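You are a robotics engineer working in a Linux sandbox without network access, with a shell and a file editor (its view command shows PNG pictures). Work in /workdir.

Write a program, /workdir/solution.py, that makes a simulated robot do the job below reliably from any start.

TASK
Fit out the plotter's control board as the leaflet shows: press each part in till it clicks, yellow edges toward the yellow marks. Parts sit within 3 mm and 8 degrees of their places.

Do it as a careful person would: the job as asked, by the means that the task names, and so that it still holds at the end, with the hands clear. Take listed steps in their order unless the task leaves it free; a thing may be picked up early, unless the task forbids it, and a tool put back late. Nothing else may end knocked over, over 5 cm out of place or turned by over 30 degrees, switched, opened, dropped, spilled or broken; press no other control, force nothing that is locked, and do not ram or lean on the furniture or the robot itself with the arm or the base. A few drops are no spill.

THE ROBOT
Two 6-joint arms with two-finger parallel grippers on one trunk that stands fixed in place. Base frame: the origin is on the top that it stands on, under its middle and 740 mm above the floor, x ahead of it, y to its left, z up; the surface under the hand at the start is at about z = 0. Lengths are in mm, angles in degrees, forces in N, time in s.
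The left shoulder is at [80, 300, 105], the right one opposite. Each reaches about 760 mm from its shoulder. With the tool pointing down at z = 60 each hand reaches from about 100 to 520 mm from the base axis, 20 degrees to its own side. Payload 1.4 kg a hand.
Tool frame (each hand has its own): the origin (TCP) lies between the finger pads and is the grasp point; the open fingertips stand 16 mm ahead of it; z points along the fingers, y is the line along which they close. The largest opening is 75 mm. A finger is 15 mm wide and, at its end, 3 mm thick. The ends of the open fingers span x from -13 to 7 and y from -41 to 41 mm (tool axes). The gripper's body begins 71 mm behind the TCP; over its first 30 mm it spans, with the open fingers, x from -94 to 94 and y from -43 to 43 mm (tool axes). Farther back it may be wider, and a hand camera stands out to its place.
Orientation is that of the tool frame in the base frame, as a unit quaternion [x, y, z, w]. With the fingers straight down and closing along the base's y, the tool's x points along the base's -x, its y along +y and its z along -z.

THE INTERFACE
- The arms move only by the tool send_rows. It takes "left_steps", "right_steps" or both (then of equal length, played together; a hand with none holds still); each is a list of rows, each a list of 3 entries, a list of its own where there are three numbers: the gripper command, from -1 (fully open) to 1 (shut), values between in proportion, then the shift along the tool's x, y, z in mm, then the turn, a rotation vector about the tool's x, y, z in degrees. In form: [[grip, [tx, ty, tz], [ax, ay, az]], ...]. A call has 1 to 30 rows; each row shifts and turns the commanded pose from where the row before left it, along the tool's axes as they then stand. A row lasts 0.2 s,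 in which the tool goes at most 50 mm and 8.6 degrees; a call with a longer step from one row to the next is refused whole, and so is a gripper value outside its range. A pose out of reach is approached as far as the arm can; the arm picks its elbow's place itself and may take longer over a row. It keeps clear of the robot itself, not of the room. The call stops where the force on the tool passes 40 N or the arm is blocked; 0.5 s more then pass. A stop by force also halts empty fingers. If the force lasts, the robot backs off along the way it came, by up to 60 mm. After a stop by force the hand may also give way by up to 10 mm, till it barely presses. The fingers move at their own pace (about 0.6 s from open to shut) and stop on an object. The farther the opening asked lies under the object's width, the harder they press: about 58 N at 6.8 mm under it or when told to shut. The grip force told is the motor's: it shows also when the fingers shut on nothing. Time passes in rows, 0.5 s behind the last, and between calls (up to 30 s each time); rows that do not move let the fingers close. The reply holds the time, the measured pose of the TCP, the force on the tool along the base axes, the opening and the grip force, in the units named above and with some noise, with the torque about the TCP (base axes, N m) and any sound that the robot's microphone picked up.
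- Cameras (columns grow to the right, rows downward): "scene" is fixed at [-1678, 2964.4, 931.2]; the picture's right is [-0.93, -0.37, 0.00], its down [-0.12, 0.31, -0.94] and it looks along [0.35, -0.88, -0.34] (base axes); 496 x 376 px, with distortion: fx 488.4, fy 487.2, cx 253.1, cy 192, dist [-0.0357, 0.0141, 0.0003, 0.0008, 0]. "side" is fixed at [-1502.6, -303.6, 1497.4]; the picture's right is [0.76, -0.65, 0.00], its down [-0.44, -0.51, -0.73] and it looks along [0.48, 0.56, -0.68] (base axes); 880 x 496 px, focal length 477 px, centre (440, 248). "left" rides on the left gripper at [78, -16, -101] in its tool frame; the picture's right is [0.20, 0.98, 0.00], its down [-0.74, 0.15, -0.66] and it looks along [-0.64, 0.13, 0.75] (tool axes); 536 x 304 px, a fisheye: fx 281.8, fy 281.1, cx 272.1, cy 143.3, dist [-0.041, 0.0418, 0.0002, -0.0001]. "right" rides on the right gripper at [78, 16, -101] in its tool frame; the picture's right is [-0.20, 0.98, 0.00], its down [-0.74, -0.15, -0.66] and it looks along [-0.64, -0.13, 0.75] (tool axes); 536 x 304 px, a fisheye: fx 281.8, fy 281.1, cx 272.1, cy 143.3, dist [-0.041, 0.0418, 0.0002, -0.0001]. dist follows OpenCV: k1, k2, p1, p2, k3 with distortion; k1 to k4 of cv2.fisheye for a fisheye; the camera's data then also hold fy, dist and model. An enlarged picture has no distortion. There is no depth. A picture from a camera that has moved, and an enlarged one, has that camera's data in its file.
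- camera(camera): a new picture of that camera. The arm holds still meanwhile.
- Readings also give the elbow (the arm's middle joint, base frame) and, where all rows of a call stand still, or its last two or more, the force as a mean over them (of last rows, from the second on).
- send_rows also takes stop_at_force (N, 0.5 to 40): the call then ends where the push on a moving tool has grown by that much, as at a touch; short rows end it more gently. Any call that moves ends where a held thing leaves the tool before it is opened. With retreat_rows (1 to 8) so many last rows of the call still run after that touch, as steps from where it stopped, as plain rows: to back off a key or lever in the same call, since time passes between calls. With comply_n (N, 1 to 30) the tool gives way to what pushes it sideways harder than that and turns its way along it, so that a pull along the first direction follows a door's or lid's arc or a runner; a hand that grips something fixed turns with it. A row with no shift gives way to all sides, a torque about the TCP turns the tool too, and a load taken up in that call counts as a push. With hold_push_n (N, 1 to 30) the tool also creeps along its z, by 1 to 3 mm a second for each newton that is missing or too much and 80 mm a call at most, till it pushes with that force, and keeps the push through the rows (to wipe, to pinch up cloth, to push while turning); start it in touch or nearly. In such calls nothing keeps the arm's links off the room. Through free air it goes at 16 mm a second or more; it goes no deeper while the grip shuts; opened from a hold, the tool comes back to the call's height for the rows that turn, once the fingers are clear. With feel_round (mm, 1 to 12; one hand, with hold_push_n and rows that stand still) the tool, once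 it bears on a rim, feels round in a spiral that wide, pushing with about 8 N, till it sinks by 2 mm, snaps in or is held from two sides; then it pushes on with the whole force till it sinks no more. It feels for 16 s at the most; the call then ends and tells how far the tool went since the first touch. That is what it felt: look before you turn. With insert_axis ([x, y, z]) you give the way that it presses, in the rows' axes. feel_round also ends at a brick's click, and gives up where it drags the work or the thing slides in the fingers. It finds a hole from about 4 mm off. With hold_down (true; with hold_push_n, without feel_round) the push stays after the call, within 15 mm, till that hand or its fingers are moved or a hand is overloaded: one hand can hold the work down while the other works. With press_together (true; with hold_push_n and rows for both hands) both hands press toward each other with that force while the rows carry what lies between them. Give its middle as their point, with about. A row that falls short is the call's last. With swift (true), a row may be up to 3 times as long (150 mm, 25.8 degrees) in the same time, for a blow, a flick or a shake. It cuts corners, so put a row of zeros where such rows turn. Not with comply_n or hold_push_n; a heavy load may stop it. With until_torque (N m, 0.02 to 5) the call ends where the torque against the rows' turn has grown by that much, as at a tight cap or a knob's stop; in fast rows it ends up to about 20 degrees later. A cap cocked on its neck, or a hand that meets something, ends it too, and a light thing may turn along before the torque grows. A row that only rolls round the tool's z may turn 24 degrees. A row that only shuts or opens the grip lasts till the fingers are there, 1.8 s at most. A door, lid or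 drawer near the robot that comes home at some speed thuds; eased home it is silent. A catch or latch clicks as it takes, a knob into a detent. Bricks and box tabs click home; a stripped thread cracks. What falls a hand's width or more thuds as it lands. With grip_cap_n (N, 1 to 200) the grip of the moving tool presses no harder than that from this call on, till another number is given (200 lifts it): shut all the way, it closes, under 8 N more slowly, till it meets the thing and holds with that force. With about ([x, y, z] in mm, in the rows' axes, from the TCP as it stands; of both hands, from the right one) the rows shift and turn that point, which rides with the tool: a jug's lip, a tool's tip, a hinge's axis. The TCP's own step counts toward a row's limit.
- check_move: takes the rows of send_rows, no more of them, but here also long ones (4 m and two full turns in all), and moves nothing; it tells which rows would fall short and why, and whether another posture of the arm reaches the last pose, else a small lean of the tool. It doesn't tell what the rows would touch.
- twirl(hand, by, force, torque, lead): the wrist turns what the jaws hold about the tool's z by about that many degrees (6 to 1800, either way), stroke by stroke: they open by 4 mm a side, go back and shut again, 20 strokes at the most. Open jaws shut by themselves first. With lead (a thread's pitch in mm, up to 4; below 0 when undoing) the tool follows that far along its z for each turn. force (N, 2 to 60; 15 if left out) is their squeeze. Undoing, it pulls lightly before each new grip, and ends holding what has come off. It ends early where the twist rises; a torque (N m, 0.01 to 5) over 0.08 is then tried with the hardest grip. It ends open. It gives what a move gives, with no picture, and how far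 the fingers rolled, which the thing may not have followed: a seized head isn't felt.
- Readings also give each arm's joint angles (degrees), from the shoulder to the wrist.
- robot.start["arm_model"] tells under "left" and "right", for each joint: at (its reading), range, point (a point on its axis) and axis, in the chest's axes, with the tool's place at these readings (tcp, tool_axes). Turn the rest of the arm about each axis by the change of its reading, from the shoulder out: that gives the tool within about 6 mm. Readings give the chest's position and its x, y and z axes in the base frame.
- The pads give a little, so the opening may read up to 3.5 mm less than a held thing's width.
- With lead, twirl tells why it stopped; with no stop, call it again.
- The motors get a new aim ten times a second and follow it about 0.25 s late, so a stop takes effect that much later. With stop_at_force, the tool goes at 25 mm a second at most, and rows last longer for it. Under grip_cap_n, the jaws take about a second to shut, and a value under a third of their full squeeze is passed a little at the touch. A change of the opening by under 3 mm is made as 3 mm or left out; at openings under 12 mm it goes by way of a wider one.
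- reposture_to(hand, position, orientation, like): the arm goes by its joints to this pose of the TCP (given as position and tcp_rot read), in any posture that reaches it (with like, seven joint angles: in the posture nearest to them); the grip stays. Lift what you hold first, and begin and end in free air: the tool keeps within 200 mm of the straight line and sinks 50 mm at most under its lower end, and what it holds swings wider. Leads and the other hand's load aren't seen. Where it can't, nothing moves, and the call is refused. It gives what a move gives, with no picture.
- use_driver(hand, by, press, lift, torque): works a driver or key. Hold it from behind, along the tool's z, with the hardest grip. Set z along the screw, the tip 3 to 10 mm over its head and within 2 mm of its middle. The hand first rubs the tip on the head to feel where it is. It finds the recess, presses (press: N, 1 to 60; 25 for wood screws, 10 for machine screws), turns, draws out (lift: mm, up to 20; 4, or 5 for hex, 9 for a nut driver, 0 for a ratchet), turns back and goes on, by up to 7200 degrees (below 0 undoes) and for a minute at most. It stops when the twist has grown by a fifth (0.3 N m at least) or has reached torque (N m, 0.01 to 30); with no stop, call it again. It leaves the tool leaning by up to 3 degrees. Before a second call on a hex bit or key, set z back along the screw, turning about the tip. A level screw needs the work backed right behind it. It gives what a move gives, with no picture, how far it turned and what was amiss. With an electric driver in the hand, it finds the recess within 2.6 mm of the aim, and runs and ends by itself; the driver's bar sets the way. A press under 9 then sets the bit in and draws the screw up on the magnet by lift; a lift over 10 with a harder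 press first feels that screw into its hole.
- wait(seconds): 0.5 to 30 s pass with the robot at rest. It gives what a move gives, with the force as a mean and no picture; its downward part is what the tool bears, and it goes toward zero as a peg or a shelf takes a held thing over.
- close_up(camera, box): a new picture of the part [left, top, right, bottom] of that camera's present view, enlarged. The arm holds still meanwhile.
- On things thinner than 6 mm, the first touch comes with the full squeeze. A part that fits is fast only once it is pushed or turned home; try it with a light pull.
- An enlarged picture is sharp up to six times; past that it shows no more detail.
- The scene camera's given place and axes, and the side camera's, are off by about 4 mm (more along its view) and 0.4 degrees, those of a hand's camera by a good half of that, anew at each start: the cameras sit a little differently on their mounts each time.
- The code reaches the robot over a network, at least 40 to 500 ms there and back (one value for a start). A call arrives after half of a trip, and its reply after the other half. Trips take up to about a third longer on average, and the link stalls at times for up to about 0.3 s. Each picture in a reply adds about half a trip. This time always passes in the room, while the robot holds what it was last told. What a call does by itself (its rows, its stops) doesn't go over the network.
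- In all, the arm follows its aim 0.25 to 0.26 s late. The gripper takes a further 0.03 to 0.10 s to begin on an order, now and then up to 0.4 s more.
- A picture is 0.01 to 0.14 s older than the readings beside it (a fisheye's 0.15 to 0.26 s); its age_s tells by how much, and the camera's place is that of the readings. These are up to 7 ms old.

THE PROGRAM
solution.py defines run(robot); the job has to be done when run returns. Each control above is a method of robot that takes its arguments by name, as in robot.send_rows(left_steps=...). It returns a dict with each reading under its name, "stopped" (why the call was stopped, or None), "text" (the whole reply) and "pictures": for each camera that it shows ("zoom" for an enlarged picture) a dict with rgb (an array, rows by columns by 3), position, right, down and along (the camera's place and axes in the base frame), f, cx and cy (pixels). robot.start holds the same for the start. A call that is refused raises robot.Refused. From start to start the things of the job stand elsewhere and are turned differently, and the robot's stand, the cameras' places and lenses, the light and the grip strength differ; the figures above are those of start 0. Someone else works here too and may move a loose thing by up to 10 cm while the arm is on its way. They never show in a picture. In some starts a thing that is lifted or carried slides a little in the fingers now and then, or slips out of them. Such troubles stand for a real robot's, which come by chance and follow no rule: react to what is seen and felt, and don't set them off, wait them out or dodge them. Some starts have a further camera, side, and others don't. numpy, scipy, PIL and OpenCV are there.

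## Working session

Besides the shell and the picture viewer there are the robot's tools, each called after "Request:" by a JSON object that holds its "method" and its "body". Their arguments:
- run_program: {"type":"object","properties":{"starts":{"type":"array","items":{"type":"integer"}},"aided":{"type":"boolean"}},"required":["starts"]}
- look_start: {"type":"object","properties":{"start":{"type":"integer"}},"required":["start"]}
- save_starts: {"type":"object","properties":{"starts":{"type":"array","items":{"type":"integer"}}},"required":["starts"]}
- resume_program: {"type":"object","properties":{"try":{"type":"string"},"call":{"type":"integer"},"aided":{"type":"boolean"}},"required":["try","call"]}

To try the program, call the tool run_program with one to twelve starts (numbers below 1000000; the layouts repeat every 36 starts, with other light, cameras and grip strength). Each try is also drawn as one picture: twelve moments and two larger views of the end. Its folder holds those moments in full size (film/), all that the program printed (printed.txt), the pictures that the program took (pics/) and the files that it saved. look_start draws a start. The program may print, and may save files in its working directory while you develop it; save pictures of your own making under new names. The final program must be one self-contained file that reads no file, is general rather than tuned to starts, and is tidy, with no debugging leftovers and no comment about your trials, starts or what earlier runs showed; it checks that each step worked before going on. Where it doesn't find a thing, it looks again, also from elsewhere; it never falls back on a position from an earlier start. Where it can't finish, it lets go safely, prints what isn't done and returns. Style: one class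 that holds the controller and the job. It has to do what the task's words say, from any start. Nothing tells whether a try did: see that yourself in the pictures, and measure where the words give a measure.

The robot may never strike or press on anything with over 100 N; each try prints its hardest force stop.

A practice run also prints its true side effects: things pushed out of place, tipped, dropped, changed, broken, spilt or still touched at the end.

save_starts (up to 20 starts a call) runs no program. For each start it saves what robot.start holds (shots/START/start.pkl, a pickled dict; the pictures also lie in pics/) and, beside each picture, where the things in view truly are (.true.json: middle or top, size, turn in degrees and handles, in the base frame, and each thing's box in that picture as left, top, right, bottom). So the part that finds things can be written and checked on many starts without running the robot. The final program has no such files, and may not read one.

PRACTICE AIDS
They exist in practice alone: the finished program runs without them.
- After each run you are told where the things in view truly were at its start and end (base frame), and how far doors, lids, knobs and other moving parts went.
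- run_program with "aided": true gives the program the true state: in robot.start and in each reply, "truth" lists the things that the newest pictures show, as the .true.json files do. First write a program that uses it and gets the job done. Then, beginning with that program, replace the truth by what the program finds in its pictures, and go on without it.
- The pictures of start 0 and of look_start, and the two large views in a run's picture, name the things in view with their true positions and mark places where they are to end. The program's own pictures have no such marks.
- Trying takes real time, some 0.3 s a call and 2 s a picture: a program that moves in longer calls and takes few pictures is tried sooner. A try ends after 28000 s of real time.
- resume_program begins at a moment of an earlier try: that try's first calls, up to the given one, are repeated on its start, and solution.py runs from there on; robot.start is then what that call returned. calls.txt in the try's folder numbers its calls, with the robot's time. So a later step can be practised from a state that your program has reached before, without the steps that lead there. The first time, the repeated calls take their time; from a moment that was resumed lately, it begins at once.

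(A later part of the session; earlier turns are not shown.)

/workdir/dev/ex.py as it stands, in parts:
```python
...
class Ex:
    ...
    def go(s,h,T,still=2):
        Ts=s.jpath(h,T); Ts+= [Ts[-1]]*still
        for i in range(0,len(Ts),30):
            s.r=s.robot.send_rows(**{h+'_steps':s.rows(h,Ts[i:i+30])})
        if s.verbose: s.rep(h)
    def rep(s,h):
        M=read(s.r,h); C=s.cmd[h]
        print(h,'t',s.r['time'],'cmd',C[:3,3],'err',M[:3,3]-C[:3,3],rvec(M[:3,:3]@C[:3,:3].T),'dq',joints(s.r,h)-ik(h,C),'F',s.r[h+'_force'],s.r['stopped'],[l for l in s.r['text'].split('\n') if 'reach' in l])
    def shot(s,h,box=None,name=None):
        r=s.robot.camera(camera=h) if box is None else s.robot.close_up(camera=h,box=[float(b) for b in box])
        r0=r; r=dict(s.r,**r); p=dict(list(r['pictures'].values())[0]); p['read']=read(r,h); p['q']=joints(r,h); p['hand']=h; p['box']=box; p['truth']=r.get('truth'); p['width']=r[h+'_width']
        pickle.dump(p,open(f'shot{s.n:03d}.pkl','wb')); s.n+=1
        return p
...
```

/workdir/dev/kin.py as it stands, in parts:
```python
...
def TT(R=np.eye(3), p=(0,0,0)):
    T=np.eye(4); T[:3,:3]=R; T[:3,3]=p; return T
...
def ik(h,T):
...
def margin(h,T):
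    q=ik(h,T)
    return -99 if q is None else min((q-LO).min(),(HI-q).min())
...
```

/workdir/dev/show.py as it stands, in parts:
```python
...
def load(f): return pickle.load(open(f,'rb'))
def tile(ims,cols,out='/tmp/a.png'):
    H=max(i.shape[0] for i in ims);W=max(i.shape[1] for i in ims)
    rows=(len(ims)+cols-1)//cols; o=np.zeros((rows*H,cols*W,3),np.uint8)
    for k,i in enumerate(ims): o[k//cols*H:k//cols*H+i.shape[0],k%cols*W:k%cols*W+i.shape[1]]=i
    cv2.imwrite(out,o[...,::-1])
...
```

View /workdir/start0/pics/000_side.png

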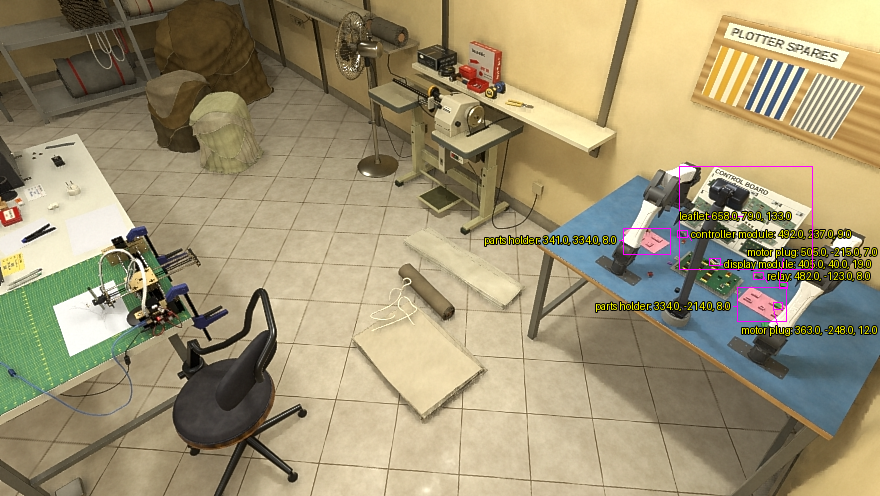

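```bash
cd /workdir/dev; cat fitboard.py fitboard2.py calib.py fitparts.py show.py byname.py; ls ../runs/010_start1 ../runs/011_start3 | head -80; ls ../shots/3 ../shots/3/pics; python3 -c "
import json
d=json.load(open('/workdir/shots/3/pics/000_scene.true.json')) if 0 else None
"
```

```text
from vis0 import *
from rect import rect, load, tile
import pickle,glob
def sp(c,w): return (c-w/2,c+w/2)
P0=dict(W=230,D=150,mx0=-80,mx1=-34,mx2=12,my=55,mw=26,md=12,mh=9,miw=21,mid=7.5,mmy=45.5,mmw=26,mk=6,
 px=68,py=55,pw=14,pd=12,piw=9,pid=7.5,pmy=45,pmw=15,ph=9,
 sx0=-80,sx1=-34,sx2=12,sy=10,sw=19.5,sd=24,sh=10,ss=6.35,sl=20,sg=1.6,smy=-6,smw=19.5,
 cx=-67,cy=-38,cw=43,cd=22,cs=7.62,cl=39,cmy=-53,cmw=43,ch=10,
 dx=12,dy=-38,dw=24,dd=30,ds=12,dl=20,dmy=-56,dmw=24,dh=10,
 fx=53,fy=10,fw=19,fd=6,fh=8,fs=4.7,fl=6,fg=1.5,
 rx=92,ry=9,rw=11,rd=18,rh=9,rs=6,rl=6,rg=1.5,rmy=-5,rmw=11,
 kx=82,ky=-38,kw=14,kh=7,kr=6,kt=20)
def make(p):
    p=type('P',(),p); B=[box('pcb',p.W,p.D,(-1.6,0))]
    def sock(mat,x,y,w,d,h,slots,my=None,mw=None):
        B.append(box(mat,sp(x,w),sp(y,d),(0,h)))
        for a,b,c,e in slots: B.append(box('hole',sp(x+a,c),sp(y+b,e),(h,h+.01)))
        if my: B.append(box('yellow',sp(x,mw),sp(my,p.mk),(0,.01)))
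    for x in (p.mx0,p.mx1,p.mx2): sock('green',x,p.my,p.mw,p.md,p.mh,[(0,0,p.miw,p.mid)],p.mmy,p.mmw)
    sock('orange',p.px,p.py,p.pw,p.pd,p.ph,[(0,0,p.piw,p.pid)],p.pmy,p.pmw)
    for x in (p.sx0,p.sx1,p.sx2): sock('black',x,p.sy,p.sw,p.sd,p.sh,[(s*p.ss,0,p.sg,p.sl) for s in (1,-1)],p.smy,p.smw)
    sock('black',p.cx,p.cy,p.cw,p.cd,p.ch,[(0,s*p.cs,p.cl,p.sg) for s in (1,-1)],p.cmy,p.cmw)
    sock('black',p.dx,p.dy,p.dw,p.dd,p.dh,[(0,s*p.ds,p.dl,p.sg) for s in (1,-1)],p.dmy,p.dmw)
    sock('black',p.fx,p.fy,p.fw,p.fd,p.fh,[(s*p.fs,0,p.fl,p.fg) for s in (1,-1)])
    sock('black',p.rx,p.ry,p.rw,p.rd,p.rh,[(0,s*p.rs,p.rl,p.rg) for s in (1,-1)],p.rmy,p.rmw)
    B.append(box('metal',sp(p.kx,p.kw),sp(p.ky,p.kw),(0,p.kh),.4)); B.append(box('metal',sp(p.kx,p.kr),sp(p.ky,p.kr),(p.kh,p.kt),0,3))
    return B
def init(p,pic,c):
    sh=Shape(make(P0),2); best=(-1,None)
    X,Y=np.meshgrid(np.arange(-115,115.),np.arange(-75,75.)); t=np.zeros(X.shape+(2,),'f4')
    for m,lo,hi in zip(sh.mat,sh.lo,sh.hi):
        if m=='yellow': t[...,0][(X>lo[0])&(X<hi[0])&(Y>lo[1])&(Y<hi[1])]=1
    for a in range(-8,9,2):
        T=TT(Rz(-90+a),(c[0],c[1],10)); im=rect(p,pic.T,T,-160,160,-120,120,1,0).astype('f4')
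        y=np.clip((np.minimum(im[...,0],im[...,1])-im[...,2]-30)/30,0,1)*(im[...,1]>.82*im[...,0])*(im[...,0]>.95*im[...,1])
        r=cv2.matchTemplate(y.astype('f4'),t[...,0],cv2.TM_CCORR); j,i=np.unravel_index(r.argmax(),r.shape)
        if r.max()>best[0]: best=(r.max(),T@TT(p=(i-45,j-45,0)))
    return inv(pic.T)@best[1]
if __name__=='__main__':
    views=[]; sh=Shape(make(P0),2)
    for s,c in ((3,(315,30)),(8,(265,30))):
        for i in range(44):
            p=load(f'../runs/011_start{s}/shot{i:03d}.pkl'); pic=Pic(p); T,q,_=refine(sh,init(p,pic,c),pic,(10,10,8,6,6,4,3))
            views.append(dict(pic=pic,T=T,q=q,s=s,i=i,hand=p['hand'],joints=p['q'],read=p['read']))
    free=[k for k in P0 if k!='W']
    P=bundle(make,P0,free,views[::2],2,(8,6,6,4,4,3,3,2))
    sh=Shape(make(P),2)
    for v in views: v['T'],v['q'],_=refine(sh,v['T'],v['pic'],(12,8,6,4,3,2))
    good=[v for v in views if v['q']>.45]
    P=bundle(make,P,free,good,2,(3,2,2,1.5))
    sh=Shape(make(P),1.5)
    tile([draw(sh,v['T'],v['pic'],1.5) for v in (views[5],views[30])],2)
    for v in views: v['cam']=v.pop('pic').T
    pickle.dump((P,views),open('board.pkl','wb'))
from fitboard import *
P,views=pickle.load(open('board.pkl','rb'))
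k=225/230; P={a:b*k for a,b in P.items()}
P.update(dy=-42,dd=31,ds=12.7,dl=20,rg=1.4,rs=6.4,rl=6.4,dmy=-60.5,sl=19.5,cl=38)
sh=Shape(make(P),1.5)
for v in views:
    v['pic']=Pic(load(f"../runs/011_start{v['s']}/shot{v['i']:03d}.pkl")); v['T'][:3,3]*=k
    v['T'],v['q'],_=refine(sh,v['T'],v['pic'],(6,4,3))
good=[v for v in views if v['q']>.6]
P=bundle(make,P,[k for k in P if k!='W'],good,1.,(3,2,2,1.5,1.5))
sh=Shape(make(P),1.5)
for v in views: v['T'],v['q'],_=refine(sh,v['T'],v['pic'],(3,2)); v.pop('pic')
pickle.dump((P,views),open('board2.pkl','wb'))
from kin import *
import pickle
from scipy.optimize import least_squares
P,views=pickle.load(open('board2.pkl','rb'))
for s in (3,8):
  for h in SIDE:
    V=[v for v in views if v['s']==s and v['hand']==h and v['q']>.6]
    M=np.mean([inv(v['read'])@v['cam'] for v in V],0); M=TT(Rot.from_matrix(M[:3,:3]).as_matrix(),M[:3,3])
    Q=[ik(h,v['cam']@inv(M)) for v in V]
    def res(x,mode):
        B=TT(Rz(-90+x[2]),(x[0],x[1],10.6)); o=[]
        for v,q in zip(V,Q):
            dq=x[3:9].copy()
            if mode>0: dq+=x[15:21]*(q-np.mean(Q,0))/100
            C=fk(h,q+dq)@M@TT(Rv(x[12:15]),x[9:12]); E=inv(C@v['T'])@B
            Et=inv(C@inv(M))@B@inv(v['T'])@inv(M)
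            o+=[*Et[:3,3],*rvec(Et[:3,:3])*3]
        return np.r_[o,x[3:9]*.1,x[9:12]*.2,x[12:15]*2,x[15:]*.1]
    for mode in (0,1):
        r=least_squares(res,np.r_[315 if s==3 else 265,30,np.zeros(19)],args=(mode,),loss='soft_l1'); e=r.fun[:6*len(V)].reshape(-1,6)/[1,1,1,3,3,3]
        print(s,h,len(V),'B',r.x[:3],'dq',r.x[3:9],'mount',r.x[9:15],'gain',r.x[15:],'rms',e.std(0))
    B=TT(Rz(-90),(315 if s==3 else 265,30,10.6))
    if s==3:
        r=least_squares(res,np.r_[315,30,np.zeros(19)],args=(0,),loss='soft_l1'); x=r.x; B=TT(Rz(-90+x[2]),(x[0],x[1],10.6))
        for v,q in list(zip(V,Q))[:12]: print('   ',q.round(0),ik(h,B@inv(v['T'])@inv(M@TT(Rv(x[12:15]),x[9:12])))-q)
import sys,time,pickle
from search0 import *
from parts0 import *
from byname import shots,load,tile
ims=[]
for name in sys.argv[1:]:
    make,P,fixed=PARTS[name]; sh=Shape(make(P),.7); t0=time.time(); F=Finder(sh); views=[]; t1=time.time()
    for f,t in shots(name):
        pic=Pic(load(f)); maps=crude(pic.rgb); d=np.linalg.norm(pic.T[:3,3]-t['centre'])
        C=np.r_[(268-pic.c)/pic.f,1]; C*=d/np.linalg.norm(C); best=None
        for sc,T in F.search(pic,C,maps):
            T,q,_=refine(sh,T,pic); c=colour_score(sh,T,pic,maps)
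            if best is None or q+c*.5>best[0]: best=(q+c*.5,q,c,T)
        views.append(dict(pic=pic,T=best[3],q=best[1],c=best[2],f=f,t=t,d=d))
    print(name,'time',t1-t0,(time.time()-t1)/len(views),np.array([v['c'] for v in views]))
    good=[v for v in views if v['c']>.15]
    P=bundle(make,P,[k for k in P if k not in fixed.split()],good,.7,(16,12,8,8,6,4,3,3,2,2),1)
    sh=Shape(make(P),.7)
    print('dist ratio',np.array([np.linalg.norm((v['T']@np.r_[sh.centre,1])[:3])/v['d'] for v in good]))
    sel=sorted(good,key=lambda v:v['q']); sel=[sel[i] for i in np.linspace(0,len(sel)-1,4).round().astype(int)]
    ims+=[cv2.resize(draw(sh,v['T'],v['pic']),(420,420),interpolation=cv2.INTER_AREA) for v in sel]
    for v in good: v.pop('pic')
    pickle.dump((P,good),open(f'fit_{name}.pkl','wb'))
tile(ims,4)
import sys,pickle,cv2,numpy as np
def load(f): return pickle.load(open(f,'rb'))
def tile(ims,cols,out='/tmp/a.png'):
    H=max(i.shape[0] for i in ims);W=max(i.shape[1] for i in ims)
    rows=(len(ims)+cols-1)//cols; o=np.zeros((rows*H,cols*W,3),np.uint8)
    for k,i in enumerate(ims): o[k//cols*H:k//cols*H+i.shape[0],k%cols*W:k%cols*W+i.shape[1]]=i
    cv2.imwrite(out,o[...,::-1])
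if __name__=='__main__':
    d=sys.argv[1]; cols=int(sys.argv[2])
    tile([load(f'{d}/shot{int(i):03d}.pkl')['rgb'][::-1,::-1] for i in sys.argv[3:]],cols)
import sys,glob,json
from show import *
def shots(name,pat='runs/01[01]_*'):
    out=[]
    for f in sorted(glob.glob('/workdir/'+pat+'/thing*.json')):
        t=json.load(open(f))
        if name in t['name']: out.append((f.replace('thing','shot').replace('.json','.pkl'),t))
    return out
if __name__=='__main__':
    ims=[]
    for nm in sys.argv[3:]:
      for k,(f,t) in enumerate(shots(nm)):
        im=load(f)['rgb'][::-1,::-1].copy(); s=int(sys.argv[2]); im=cv2.resize(im,(s,s),interpolation=cv2.INTER_AREA); cv2.putText(im,str(k),(3,20),0,.7,(255,255,0),2); ims.append(im)
    print(len(ims)); tile(ims,int(sys.argv[1]))
../runs/010_start1:
calls.txt
film
film.png
pics
printed.txt
shot000.pkl
shot001.pkl
shot002.pkl
shot003.pkl
shot004.pkl
shot005.pkl
shot006.pkl
shot007.pkl
shot008.pkl
shot009.pkl
shot010.pkl
shot011.pkl
shot012.pkl
shot013.pkl
shot014.pkl
shot015.pkl
shot016.pkl
shot017.pkl
shot018.pkl
shot019.pkl
shot020.pkl
shot021.pkl
shot022.pkl
shot023.pkl
shot024.pkl
shot025.pkl
shot026.pkl
shot027.pkl
shot028.pkl
shot029.pkl
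shot030.pkl
shot031.pkl
shot032.pkl
shot033.pkl
shot034.pkl
shot035.pkl
shot036.pkl
shot037.pkl
shot038.pkl
shot039.pkl
shot040.pkl
shot041.pkl
shot042.pkl
shot043.pkl
shot044.pkl
shot045.pkl
shot046.pkl
shot047.pkl
shot048.pkl
solution.py
thing001.json
thing003.json
thing005.json
thing007.json
thing009.json
thing011.json
thing016.json
thing018.json
thing020.json
thing022.json
thing024.json
thing026.json
thing028.json
thing032.json
thing034.json
thing036.json
thing038.json
thing040.json
thing042.json
thing044.json
thing046.json
thing048.json

../runs/011_start3:
../shots/3:
pics
start.pkl

../shots/3/pics:
000_left.json
000_left.png
000_left.true.json
000_right.json
000_right.png
000_right.true.json
000_scene.json
000_scene.png
000_scene.true.json
000_side.json
000_side.png
000_side.true.json
```

```bash
cd /workdir/dev; export OMP_NUM_THREADS=1; python3 byname.py 8 200 controller display stepper fuse relay power knob; cp /tmp/a.png /tmp/b.png; python3 - <<'E'
import pickle,cv2,numpy as np
from show import *
ims=[]
for s in (1,3,7):
    d=load(f'/workdir/shots/{s}/start.pkl')
    ims+=[d['pictures']['left']['rgb'][::-1,::-1],d['pictures']['right']['rgb'][::-1,::-1]]
tile(ims,2)
E
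```

```text
55
```

View /tmp/b.png

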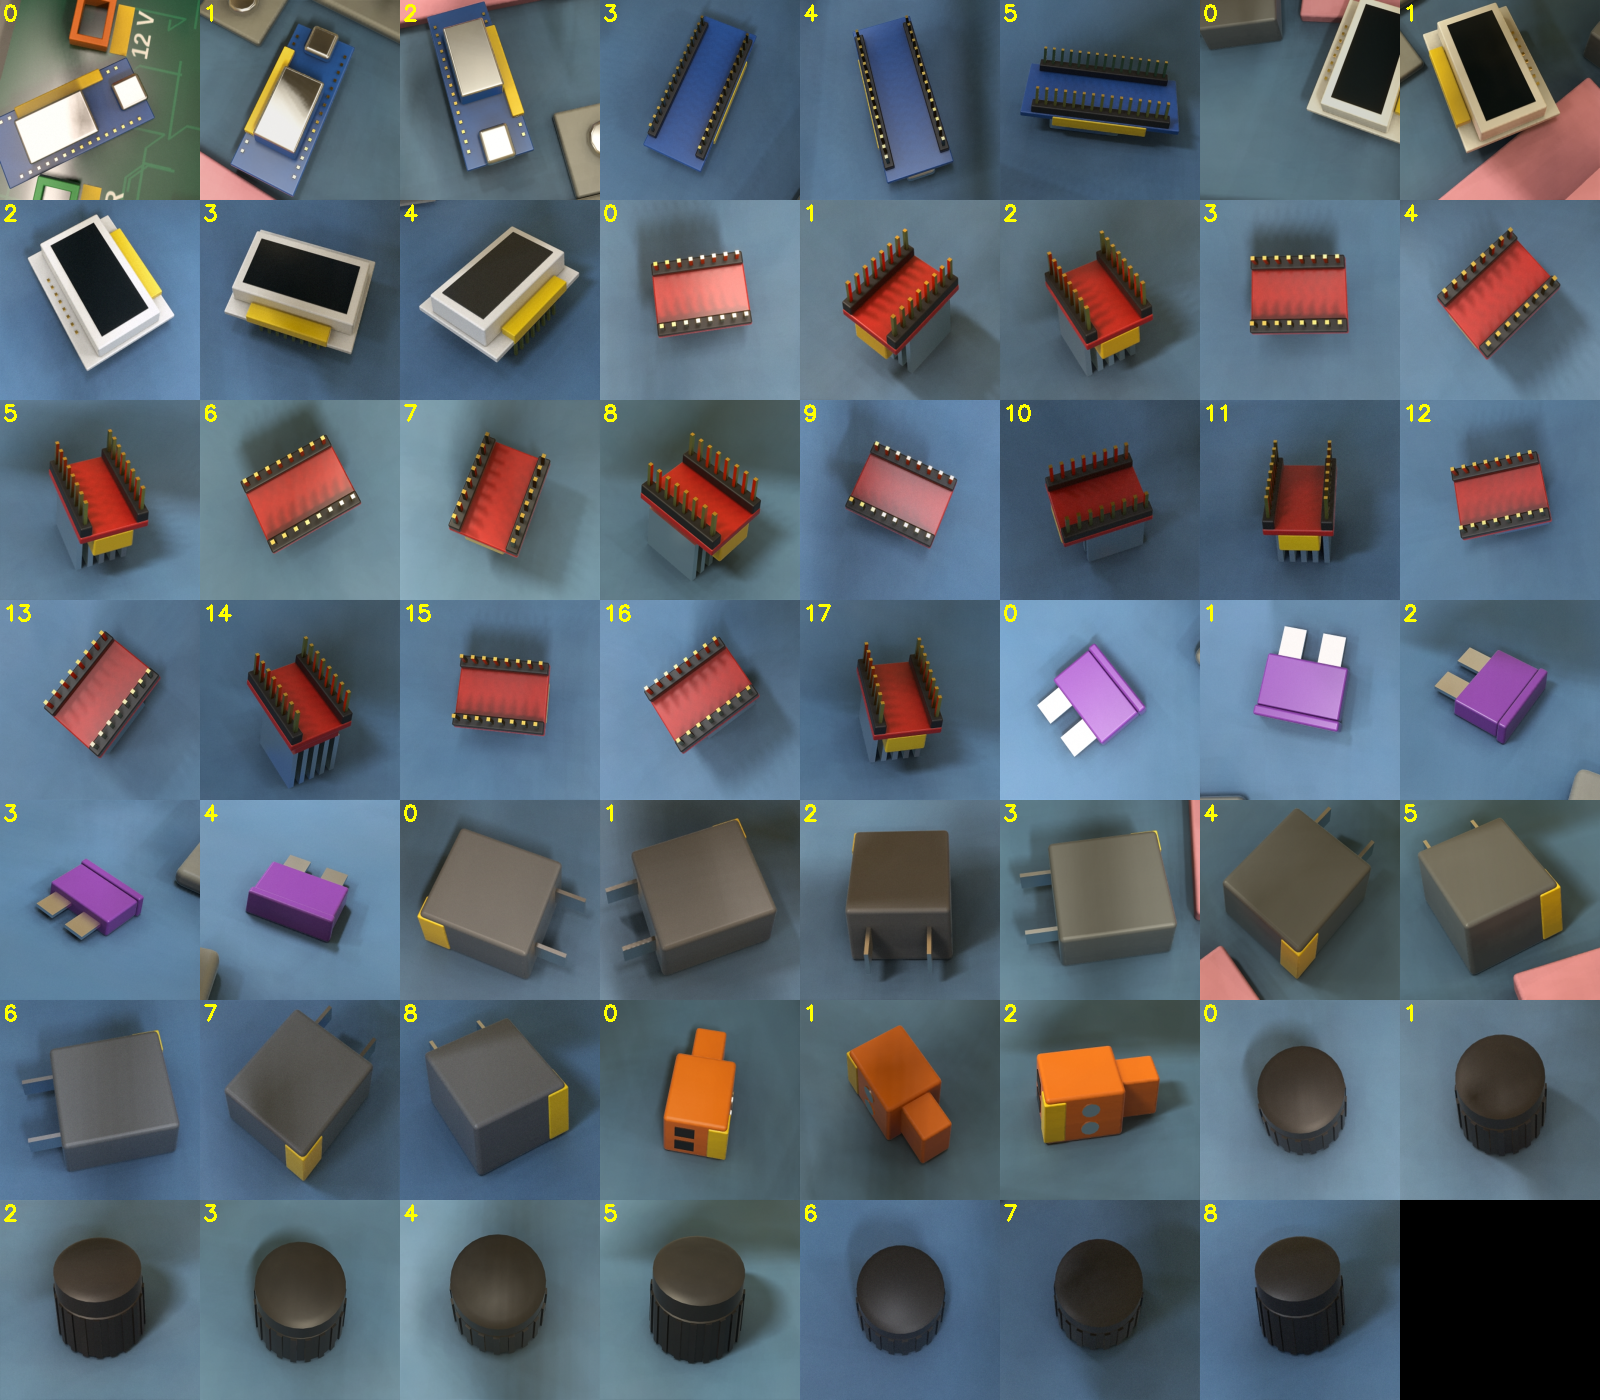

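View /tmp/a.png

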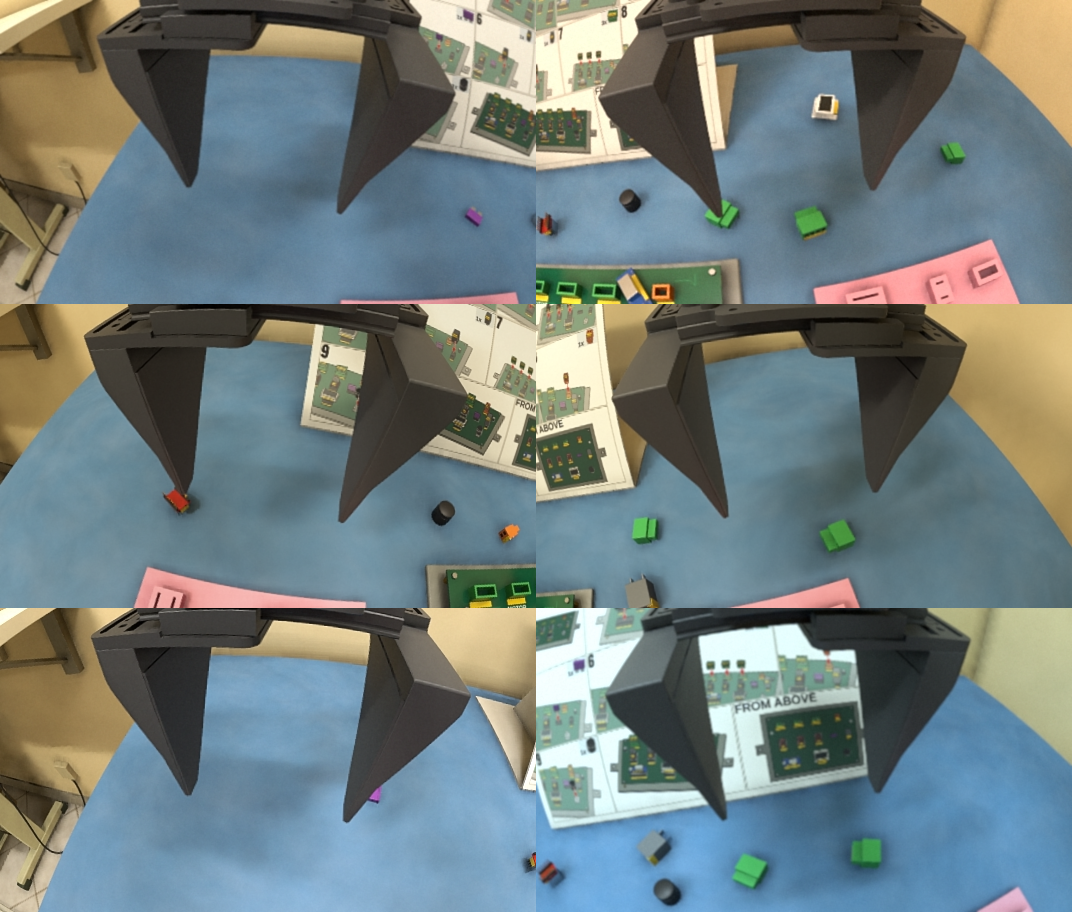

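```bash
cd /workdir; cat > solution.py <<'E'
import sys; sys.path.insert(0,'/workdir/dev')
from ex import *
def frame(z,x):
    z=np.array(z,float); z/=np.linalg.norm(z); x=np.array(x,float); x-=z*(x@z); x/=np.linalg.norm(x); return np.array([x,np.cross(z,x),z]).T
def run(robot):
    e=Ex(robot); c=np.array([330,0,170.])
    for name,RL,RR in (('opp',frame((0,-1,0),(0,0,1)),frame((0,1,0),(-1,0,0))),('90',frame((1,-1,0),(0,0,1)),frame((1,1,0),(-1,1,0)))):
        for h,R in (('left',RL),('right',RR)):
            print(h,ik(h,TT(R,c)),margin(h,TT(R,c)))
        e.g={'left':.4,'right':0}
        e.go('left',TT(RL,c-70*RL[:,2])); e.go('right',TT(RR,c-70*RR[:,2])); e.go('left',TT(RL,c-12*RL[:,2]))
        for d in (40,25,15,8,0):
            e.go('right',TT(RR,c-d*RR[:,2])); print(name,d,end=' '); e.rep('right')
            if d in (15,0): e.shot('left'); e.shot('right')
        print(e.r['text'])
        e.go('right',TT(RR,c-70*RR[:,2])); e.go('left',TT(RL,c-70*RL[:,2]))
E
python3 - <<'E'
import pickle,json,glob,numpy as np
for s in range(0,6):
    seen={}
    for f in glob.glob(f'/workdir/shots/{s}/pics/*.true.json'):
        d=json.load(open(f)); d=d if isinstance(d,list) else d.get('things',d)
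        for t in d: seen[(t['name'],tuple(t.get('centre',())))]=t
    print(s,[(k[0][:6],k[1],t.get('tilt')) for k,t in sorted(seen.items())])
E
```

```text
0 [('contro', (492.0, 237.0, 9.0), 0), ('displa', (405.0, 40.0, 19.0), 0), ('leafle', (658.0, 79.0, 133.0), 0), ('motor ', (224.0, -257.0, 7.0), 90), ('motor ', (363.0, -248.0, 12.0), 90), ('motor ', (505.0, -215.0, 7.0), 90), ('parts ', (334.0, -214.0, 8.0), 0), ('parts ', (341.0, 334.0, 8.0), 0), ('purple', (273.0, 173.0, 2.0), 87), ('relay', (482.0, -123.0, 8.0), 90), ('steppe', (389.0, 356.0, 12.0), 96), ('steppe', (440.0, 201.0, 13.0), 180)]
1 [('contro', (377.0, -157.0, 20.0), 0), ('displa', (581.0, -356.0, 8.0), 0), ('leafle', (647.0, -30.0, 133.0), 0), ('menu k', (480.0, -129.0, 9.0), 0), ('motor ', (434.0, -309.0, 7.0), 90), ('motor ', (453.0, -233.0, 7.0), 90), ('motor ', (485.0, -485.0, 7.0), 90), ('parts ', (315.0, -390.0, 8.0), 0), ('parts ', (315.0, 150.0, 8.0), 0), ('power ', (329.0, -244.0, 11.0), 90), ('purple', (464.0, 87.0, 2.0), 87), ('relay', (164.0, -177.0, 8.0), 90), ('steppe', (335.0, 318.0, 13.0), 180), ('steppe', (453.0, -13.0, 13.0), 180)]
2 [('contro', (156.0, -64.0, 9.0), 0), ('displa', (455.0, -63.0, 8.0), 0), ('leafle', (642.0, -92.0, 133.0), 0), ('menu k', (346.0, -443.0, 9.0), 0), ('motor ', (314.0, -8.0, 21.0), 0), ('motor ', (432.0, -355.0, 7.0), 90), ('motor ', (432.0, -257.0, 7.0), 90), ('parts ', (231.0, -336.0, 8.0), 0), ('parts ', (315.0, 200.0, 8.0), 0), ('power ', (369.0, -248.0, 6.0), 90), ('purple', (430.0, 100.0, 2.0), 87), ('relay', (229.0, -254.0, 15.0), 97), ('steppe', (301.0, -53.0, 23.0), 0), ('steppe', (314.0, 342.0, 13.0), 180)]
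3 [('contro', (293.0, 189.0, 9.0), 0), ('displa', (349.0, -134.0, 8.0), 0), ('leafle', (638.0, 63.0, 133.0), 0), ('menu k', (462.0, 129.0, 9.0), 0), ('motor ', (307.0, -62.0, 21.0), 0), ('motor ', (413.0, -331.0, 7.0), 90), ('motor ', (462.0, -158.0, 7.0), 90), ('parts ', (315.0, -240.0, 8.0), 0), ('parts ', (315.0, 300.0, 8.0), 0), ('power ', (445.0, 37.0, 6.0), 90), ('relay', (398.0, -153.0, 8.0), 90), ('steppe', (344.0, 160.0, 11.0), 116), ('steppe', (437.0, 378.0, 13.0), 180)]
4 [('leafle', (664.0, 245.0, 133.0), 0), ('menu k', (455.0, 234.0, 9.0), 0), ('motor ', (446.0, 121.0, 7.0), 90), ('motor ', (460.0, 34.0, 7.0), 90), ('motor ', (509.0, 22.0, 7.0), 90), ('parts ', (255.0, 467.0, 8.0), 0), ('parts ', (315.0, -40.0, 8.0), 0), ('power ', (495.0, 110.0, 6.0), 90), ('purple', (275.0, 546.0, 7.0), 87), ('relay', (508.0, 182.0, 8.0), 90), ('steppe', (232.0, 411.0, 12.0), 96), ('steppe', (406.0, 450.0, 13.0), 180), ('steppe', (505.0, 343.0, 13.0), 180)]
5 [('contro', (395.0, 66.0, 19.0), 2), ('displa', (188.0, -157.0, 8.0), 0), ('leafle', (638.0, -139.0, 133.0), 0), ('menu k', (491.0, -413.0, 9.0), 0), ('motor ', (310.0, -592.0, 7.0), 90), ('motor ', (348.0, -316.0, 7.0), 72), ('motor ', (353.0, -168.0, 21.0), 0), ('parts ', (315.0, -440.0, 8.0), 0), ('parts ', (377.0, 128.0, 8.0), 0), ('power ', (496.0, -265.0, 6.0), 90), ('purple', (487.0, -93.0, 2.0), 87), ('relay', (426.0, -236.0, 8.0), 90), ('steppe', (454.0, -83.0, 13.0), 180), ('steppe', (488.0, -67.0, 13.0), 180)]
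```

Request:
{"method": "run_program", "body": {"starts": [1], "aided": true}}

```text
start 1: the program crashed; ended at 0 s after 0 calls; force stops 0; side effects: none; picture: runs/013_start1/film.png
truly, at the start (base frame, mm): controller module middle [377.0, -157.0, 20.0], turned 37.0 degrees; display module middle [581.0, -356.0, 8.0], turned -18.0 degrees; stepper driver module middle [335.0, 318.0, 13.0], turned 119.0 degrees; stepper driver module middle [453.0, -13.0, 13.0], turned 110.0 degrees; purple fuse middle [464.0, 87.0, 2.0], turned -132.0 degrees; relay middle [164.0, -177.0, 8.0], turned -11.0 degrees; motor plug middle [453.0, -233.0, 7.0], turned 147.0 degrees; motor plug middle [434.0, -309.0, 7.0], turned -78.0 degrees; motor plug middle [485.0, -485.0, 7.0], turned -6.0 degrees; power plug middle [329.0, -244.0, 11.0], turned 88.0 degrees; menu knob middle [480.0, -129.0, 9.0], turned 80.0 degrees; parts holder middle [315.0, -390.0, 8.0], turned -90.0 degrees; parts holder middle [315.0, 150.0, 8.0], turned -90.0 degrees; leaflet middle [647.0, -30.0, 133.0], turned -93.0 degrees
truly, at the end (base frame, mm): controller module middle [377.0, -157.0, 20.0], turned 37.0 degrees; display module middle [581.0, -356.0, 8.0], turned -18.0 degrees; stepper driver module middle [335.0, 318.0, 13.0], turned 119.0 degrees; stepper driver module middle [453.0, -13.0, 13.0], turned 110.0 degrees; purple fuse middle [464.0, 87.0, 2.0], turned -132.0 degrees; relay middle [164.0, -177.0, 8.0], turned -11.0 degrees; motor plug middle [453.0, -233.0, 7.0], turned 147.0 degrees; motor plug middle [434.0, -309.0, 7.0], turned -78.0 degrees; motor plug middle [485.0, -485.0, 7.0], turned -6.0 degrees; power plug middle [329.0, -244.0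, 11.0], turned 88.0 degrees; menu knob middle [480.0, -129.0, 9.0], turned 80.0 degrees; parts holder middle [315.0, -390.0, 8.0], turned -90.0 degrees; parts holder middle [315.0, 150.0, 8.0], turned -90.0 degrees; leaflet middle [647.0, -30.0, 133.0], turned -93.0 degrees
left [  26.34   20.95  146.22  -77.17   26.34 -180.  ] -62.0
right [ 23.06  17.22 134.44 -61.66  23.06  90.  ] 21.064119499330545
Traceback (most recent call last):
  File "solution.py", line 11, in run
    e.go('left',TT(RL,c-70*RL[:,2])); e.go('right',TT(RR,c-70*RR[:,2])); e.go('left',TT(RL,c-12*RL[:,2]))
    ~~~~^^^^^^^^^^^^^^^^^^^^^^^^^^^^
  File "/workdir/dev/ex.py", line 21, in go
    Ts=s.jpath(h,T); Ts+= [Ts[-1]]*still
  File "/workdir/dev/ex.py", line 15, in jpath
    assert margin(h,T)>0,(h,q1)
           ^^^^^^^^^^^^^
AssertionError: ('left', array([  13.27,   17.79,  151.93,  -79.73,   13.27, -180.  ]))
```

```bash
cd /workdir; sed -i 's/frame((0,-1,0),(0,0,1))/frame((0,-1,0),(0,0,-1))/; s/frame((1,-1,0),(0,0,1))/frame((1,-1,0),(0,0,-1))/; s/330,0,170/330,0,200/' solution.py; python3 - <<'E'
import sys; sys.path.insert(0,'/workdir')
from solution import *
c=np.array([330,0,200.])
for name,RL,RR in (('opp',frame((0,-1,0),(0,0,-1)),frame((0,1,0),(-1,0,0))),('90',frame((1,-1,0),(0,0,-1)),frame((1,1,0),(-1,1,0)))):
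    for h,R in (('left',RL),('right',RR)):
        print(h,ik(h,TT(R,c)),margin(h,TT(R,c)),margin(h,TT(R,c-70*R[:,2])))
E
```

```text
left [ 26.34  -2.6  135.99 -43.4   26.34  -0.  ] 24.343931558323014 11.274816014250788
right [ 23.06  12.02 132.06 -54.08  23.06  90.  ] 21.064119499330545 9.467752364906957
left [ 50.12 -18.19 148.26 -40.07  95.12  -0.  ] 26.738302458297937 16.67704036937829
right [ 39.5  -10.29 154.83 -54.54  84.5   90.  ] 20.169272308012324 8.135964823053712
```

Request:
{"method": "run_program", "body": {"starts": [1], "aided": true}}

```text
start 1: the program ran to its end; ended at 39 s after 28 calls; force stops 0; side effects: none; picture: runs/014_start1/film.png
truly, at the start (base frame, mm): controller module middle [377.0, -157.0, 20.0], turned 37.0 degrees; display module middle [581.0, -356.0, 8.0], turned -18.0 degrees; stepper driver module middle [335.0, 318.0, 13.0], turned 119.0 degrees; stepper driver module middle [453.0, -13.0, 13.0], turned 110.0 degrees; purple fuse middle [464.0, 87.0, 2.0], turned -132.0 degrees; relay middle [164.0, -177.0, 8.0], turned -11.0 degrees; motor plug middle [453.0, -233.0, 7.0], turned 147.0 degrees; motor plug middle [434.0, -309.0, 7.0], turned -78.0 degrees; motor plug middle [485.0, -485.0, 7.0], turned -6.0 degrees; power plug middle [329.0, -244.0, 11.0], turned 88.0 degrees; menu knob middle [480.0, -129.0, 9.0], turned 80.0 degrees; parts holder middle [315.0, -390.0, 8.0], turned -90.0 degrees; parts holder middle [315.0, 150.0, 8.0], turned -90.0 degrees; leaflet middle [647.0, -30.0, 133.0], turned -93.0 degrees
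truly, at the end (base frame, mm): controller module middle [377.0, -157.0, 20.0], turned 37.0 degrees; display module middle [581.0, -356.0, 8.0], turned -18.0 degrees; stepper driver module middle [335.0, 318.0, 13.0], turned 119.0 degrees; stepper driver module middle [453.0, -13.0, 13.0], turned 110.0 degrees; purple fuse middle [464.0, 87.0, 2.0], turned -132.0 degrees; relay middle [164.0, -177.0, 8.0], turned -11.0 degrees; motor plug middle [453.0, -233.0, 7.0], turned 147.0 degrees; motor plug middle [434.0, -309.0, 7.0], turned -78.0 degrees; motor plug middle [485.0, -485.0, 7.0], turned -6.0 degrees; power plug middle [329.0, -244.0, 11.0], turned 88.0 degrees; menu knob middle [480.0, -129.0, 9.0], turned 80.0 degrees; parts holder middle [315.0, 150.0, 8.0], turned -90.0 degrees; leaflet middle [647.0, -30.0, 133.0], turned -93.0 degrees; parts holder middle [315.0, -390.0, 8.0], turned -90.0 degrees
0.497, 0.498]
left_force: [-1.2, 5.1, -1.2]
left_mean force: [-1.55, 6.38, -0.2]
left_ft_torque: [-0.08, 0.02, 0.09]
left_width: 22.5
left_gripper_force: 0.0
left_joint angles: [23.8, -5.1, 0.0, 137.7, -41.2, 25.1, 0.0]
left_elbow: [56.9, 301.0, 368.0]
right_position: [331.3, -9.9, 200.2]
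right_tcp_rot: [-0.003, 0.706, 0.708, 0.007]
right_force: [-2.6, -7.5, 0.5]
right_mean force: [-2.47, -9.22, 1.23]
right_ft_torque: [0.12, -0.02, -0.03]
right_width: 38.1
right_gripper_force: 0.3
right_joint angles: [21.5, 11.4, 0.0, 133.0, -54.9, 21.9, 89.7]
right_elbow: [127.2, -274.1, 363.8]
right joints allow a turn about the tool's z of: [20.0, -200.0]
chest position: [0.0, -0.1, 105.1]
chest axes: [[1.0, 0.0, 0.0], [0.0, 1.0, 0.0], [0.0, 0.0, 1.0]]
left [ 50.12 -18.19 148.26 -40.07  95.12  -0.  ] 26.738302458297937
right [ 39.5  -10.29 154.83 -54.54  84.5   90.  ] 20.169272308012324
90 40 right t 29.1 cmd [301.72 -28.28 200.  ] err [-3.52 -0.92 -6.3 ] [-0.73  0.57  0.18] dq [ 0.31 -0.4   0.91  0.39  0.11 -0.2 ] F [-0.6, -2.3, -1.3] None []
90 25 right t 30.4 cmd [312.32 -17.68 200.  ] err [-2.82 -1.82 -5.2 ] [-0.73  0.57  0.18] dq [-0.06 -0.53  0.85  0.58 -0.26 -0.2 ] F [-2.4, -2.8, 0.4] None []
90 15 right t 31.7 cmd [319.39 -10.61 200.  ] err [-3.39 -3.39 -5.4 ] [-0.51  0.47  0.21] dq [-0.33 -0.64  1.19  0.15 -0.53 -0.2 ] F [-3.2, -4.7, -0.6] None []
90 8 right t 33.8 cmd [324.34  -5.66 200.  ] err [-4.14 -3.84 -5.1 ] [-0.54  0.4   0.28] dq [-0.31 -0.88  1.32  0.17 -0.61 -0.2 ] F [-3.9, -5.3, 0.2] None []
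90 0 right t 35.1 cmd [330.   0. 200.] err [-4.5 -4.  -5.2] [-0.45  0.19  0.28] dq [-0.3  -0.71  1.57 -0.46 -0.6  -0.2 ] F [-4.6, -7.3, -0.1] None []
time: 35.1
left_position: [336.1, 29.6, 195.7]
left_tcp_rot: [0.243, 0.668, -0.229, 0.665]
left_force: [-0.1, 6.7, -0.4]
left_mean force: [1.07, 5.85, -0.15]
left_ft_torque: [-0.03, 0.07, -0.06]
left_width: 21.9
left_gripper_force: 0.0
left_joint angles: [48.6, -22.4, 0.0, 151.1, -38.1, 99.7, -0.9]
left_elbow: [7.2, 360.1, 349.1]
right_position: [325.5, -4.0, 194.8]
right_tcp_rot: [0.269, 0.657, 0.651, 0.269]
right_force: [-4.6, -7.3, -0.1]
right_mean force: [-4.86, -7.73, 0.27]
right_ft_torque: [0.06, -0.03, 0.09]
right_width: 38.1
right_gripper_force: 0.0
right_joint angles: [39.2, -11.0, 0.0, 156.4, -55.0, 83.9, 89.8]
right_elbow: [37.1, -319.0, 363.8]
right joints allow a turn about the tool's z of: [20.0, -200.0]
chest position: [0.0, -0.1, 105.1]
chest axes: [[1.0, 0.0, 0.0], [0.0, 1.0, 0.0], [0.0, 0.0, 1.0]]
```

```bash
cd /workdir/runs/014_start1; grep -E "^(opp|90)" printed.txt | cut -c1-220; cut -c1-200 calls.txt | head -30; python3 ../../dev/show.py . 4 0 1 2 3 4 5 6 7
```

```text
opp 40 right t 11.9 cmd [330. -40. 200.] err [-2.2 -0.9  0. ] [ 0.16 -0.41  0.24] dq [-0.02 -0.33  0.39 -0.36 -0.32 -0.2 ] F [-1.5, -1.1, 0.0] None []
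opp 25 right t 13.2 cmd [330. -25. 200.] err [-2.4 -2.1  0.8] [ 0.16 -0.65  0.16] dq [-0.19 -0.51  0.58 -0.36 -0.39 -0.2 ] F [-2.3, -0.5, 0.1] None []
opp 15 right t 14.5 cmd [330. -15. 200.] err [-2.  -3.4  1. ] [ 0.16 -0.57  0.08] dq [-0.41 -0.66  0.69 -0.43 -0.61 -0.3 ] F [-2.9, -3.6, -0.3] None []
opp 8 right t 16.5 cmd [330.  -8. 200.] err [-0.8 -5.8  0.6] [ 0.16 -0.65  0.  ] dq [-0.92 -0.54  0.7  -0.66 -0.92 -0.3 ] F [-1.7, -5.6, 0.6] None []
opp 0 right t 17.9 cmd [330.   0. 200.] err [ 1.3 -9.9  0.2] [ 0.16 -0.81 -0.32] dq [-1.56 -0.62  0.94 -0.82 -1.16 -0.3 ] F [-2.6, -7.5, 0.5] None []
90 40 right t 29.1 cmd [301.72 -28.28 200.  ] err [-3.52 -0.92 -6.3 ] [-0.73  0.57  0.18] dq [ 0.31 -0.4   0.91  0.39  0.11 -0.2 ] F [-0.6, -2.3, -1.3] None []
90 25 right t 30.4 cmd [312.32 -17.68 200.  ] err [-2.82 -1.82 -5.2 ] [-0.73  0.57  0.18] dq [-0.06 -0.53  0.85  0.58 -0.26 -0.2 ] F [-2.4, -2.8, 0.4] None []
90 15 right t 31.7 cmd [319.39 -10.61 200.  ] err [-3.39 -3.39 -5.4 ] [-0.51  0.47  0.21] dq [-0.33 -0.64  1.19  0.15 -0.53 -0.2 ] F [-3.2, -4.7, -0.6] None []
90 8 right t 33.8 cmd [324.34  -5.66 200.  ] err [-4.14 -3.84 -5.1 ] [-0.54  0.4   0.28] dq [-0.31 -0.88  1.32  0.17 -0.61 -0.2 ] F [-3.9, -5.3, 0.2] None []
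90 0 right t 35.1 cmd [330.   0. 200.] err [-4.5 -4.  -5.2] [-0.45  0.19  0.28] dq [-0.3  -0.71  1.57 -0.46 -0.6  -0.2 ] F [-4.6, -7.3, -0.1] None []
1 4.3 s send_rows
2 9.0 s send_rows
3 10.6 s send_rows
4 11.9 s send_rows
5 13.2 s send_rows
6 14.5 s send_rows
7 14.8 s camera
8 15.1 s camera
9 16.5 s send_rows
10 17.9 s send_rows
11 18.1 s camera
12 18.4 s camera
13 20.0 s send_rows
14 21.6 s send_rows
15 23.9 s send_rows
16 26.2 s send_rows
17 27.8 s send_rows
18 29.1 s send_rows
19 30.4 s send_rows
20 31.7 s send_rows
21 32.0 s camera
22 32.3 s camera
23 33.8 s send_rows
24 35.1 s send_rows
25 35.3 s camera
26 35.6 s camera
27 37.3 s send_rows
28 38.8 s send_rows
```

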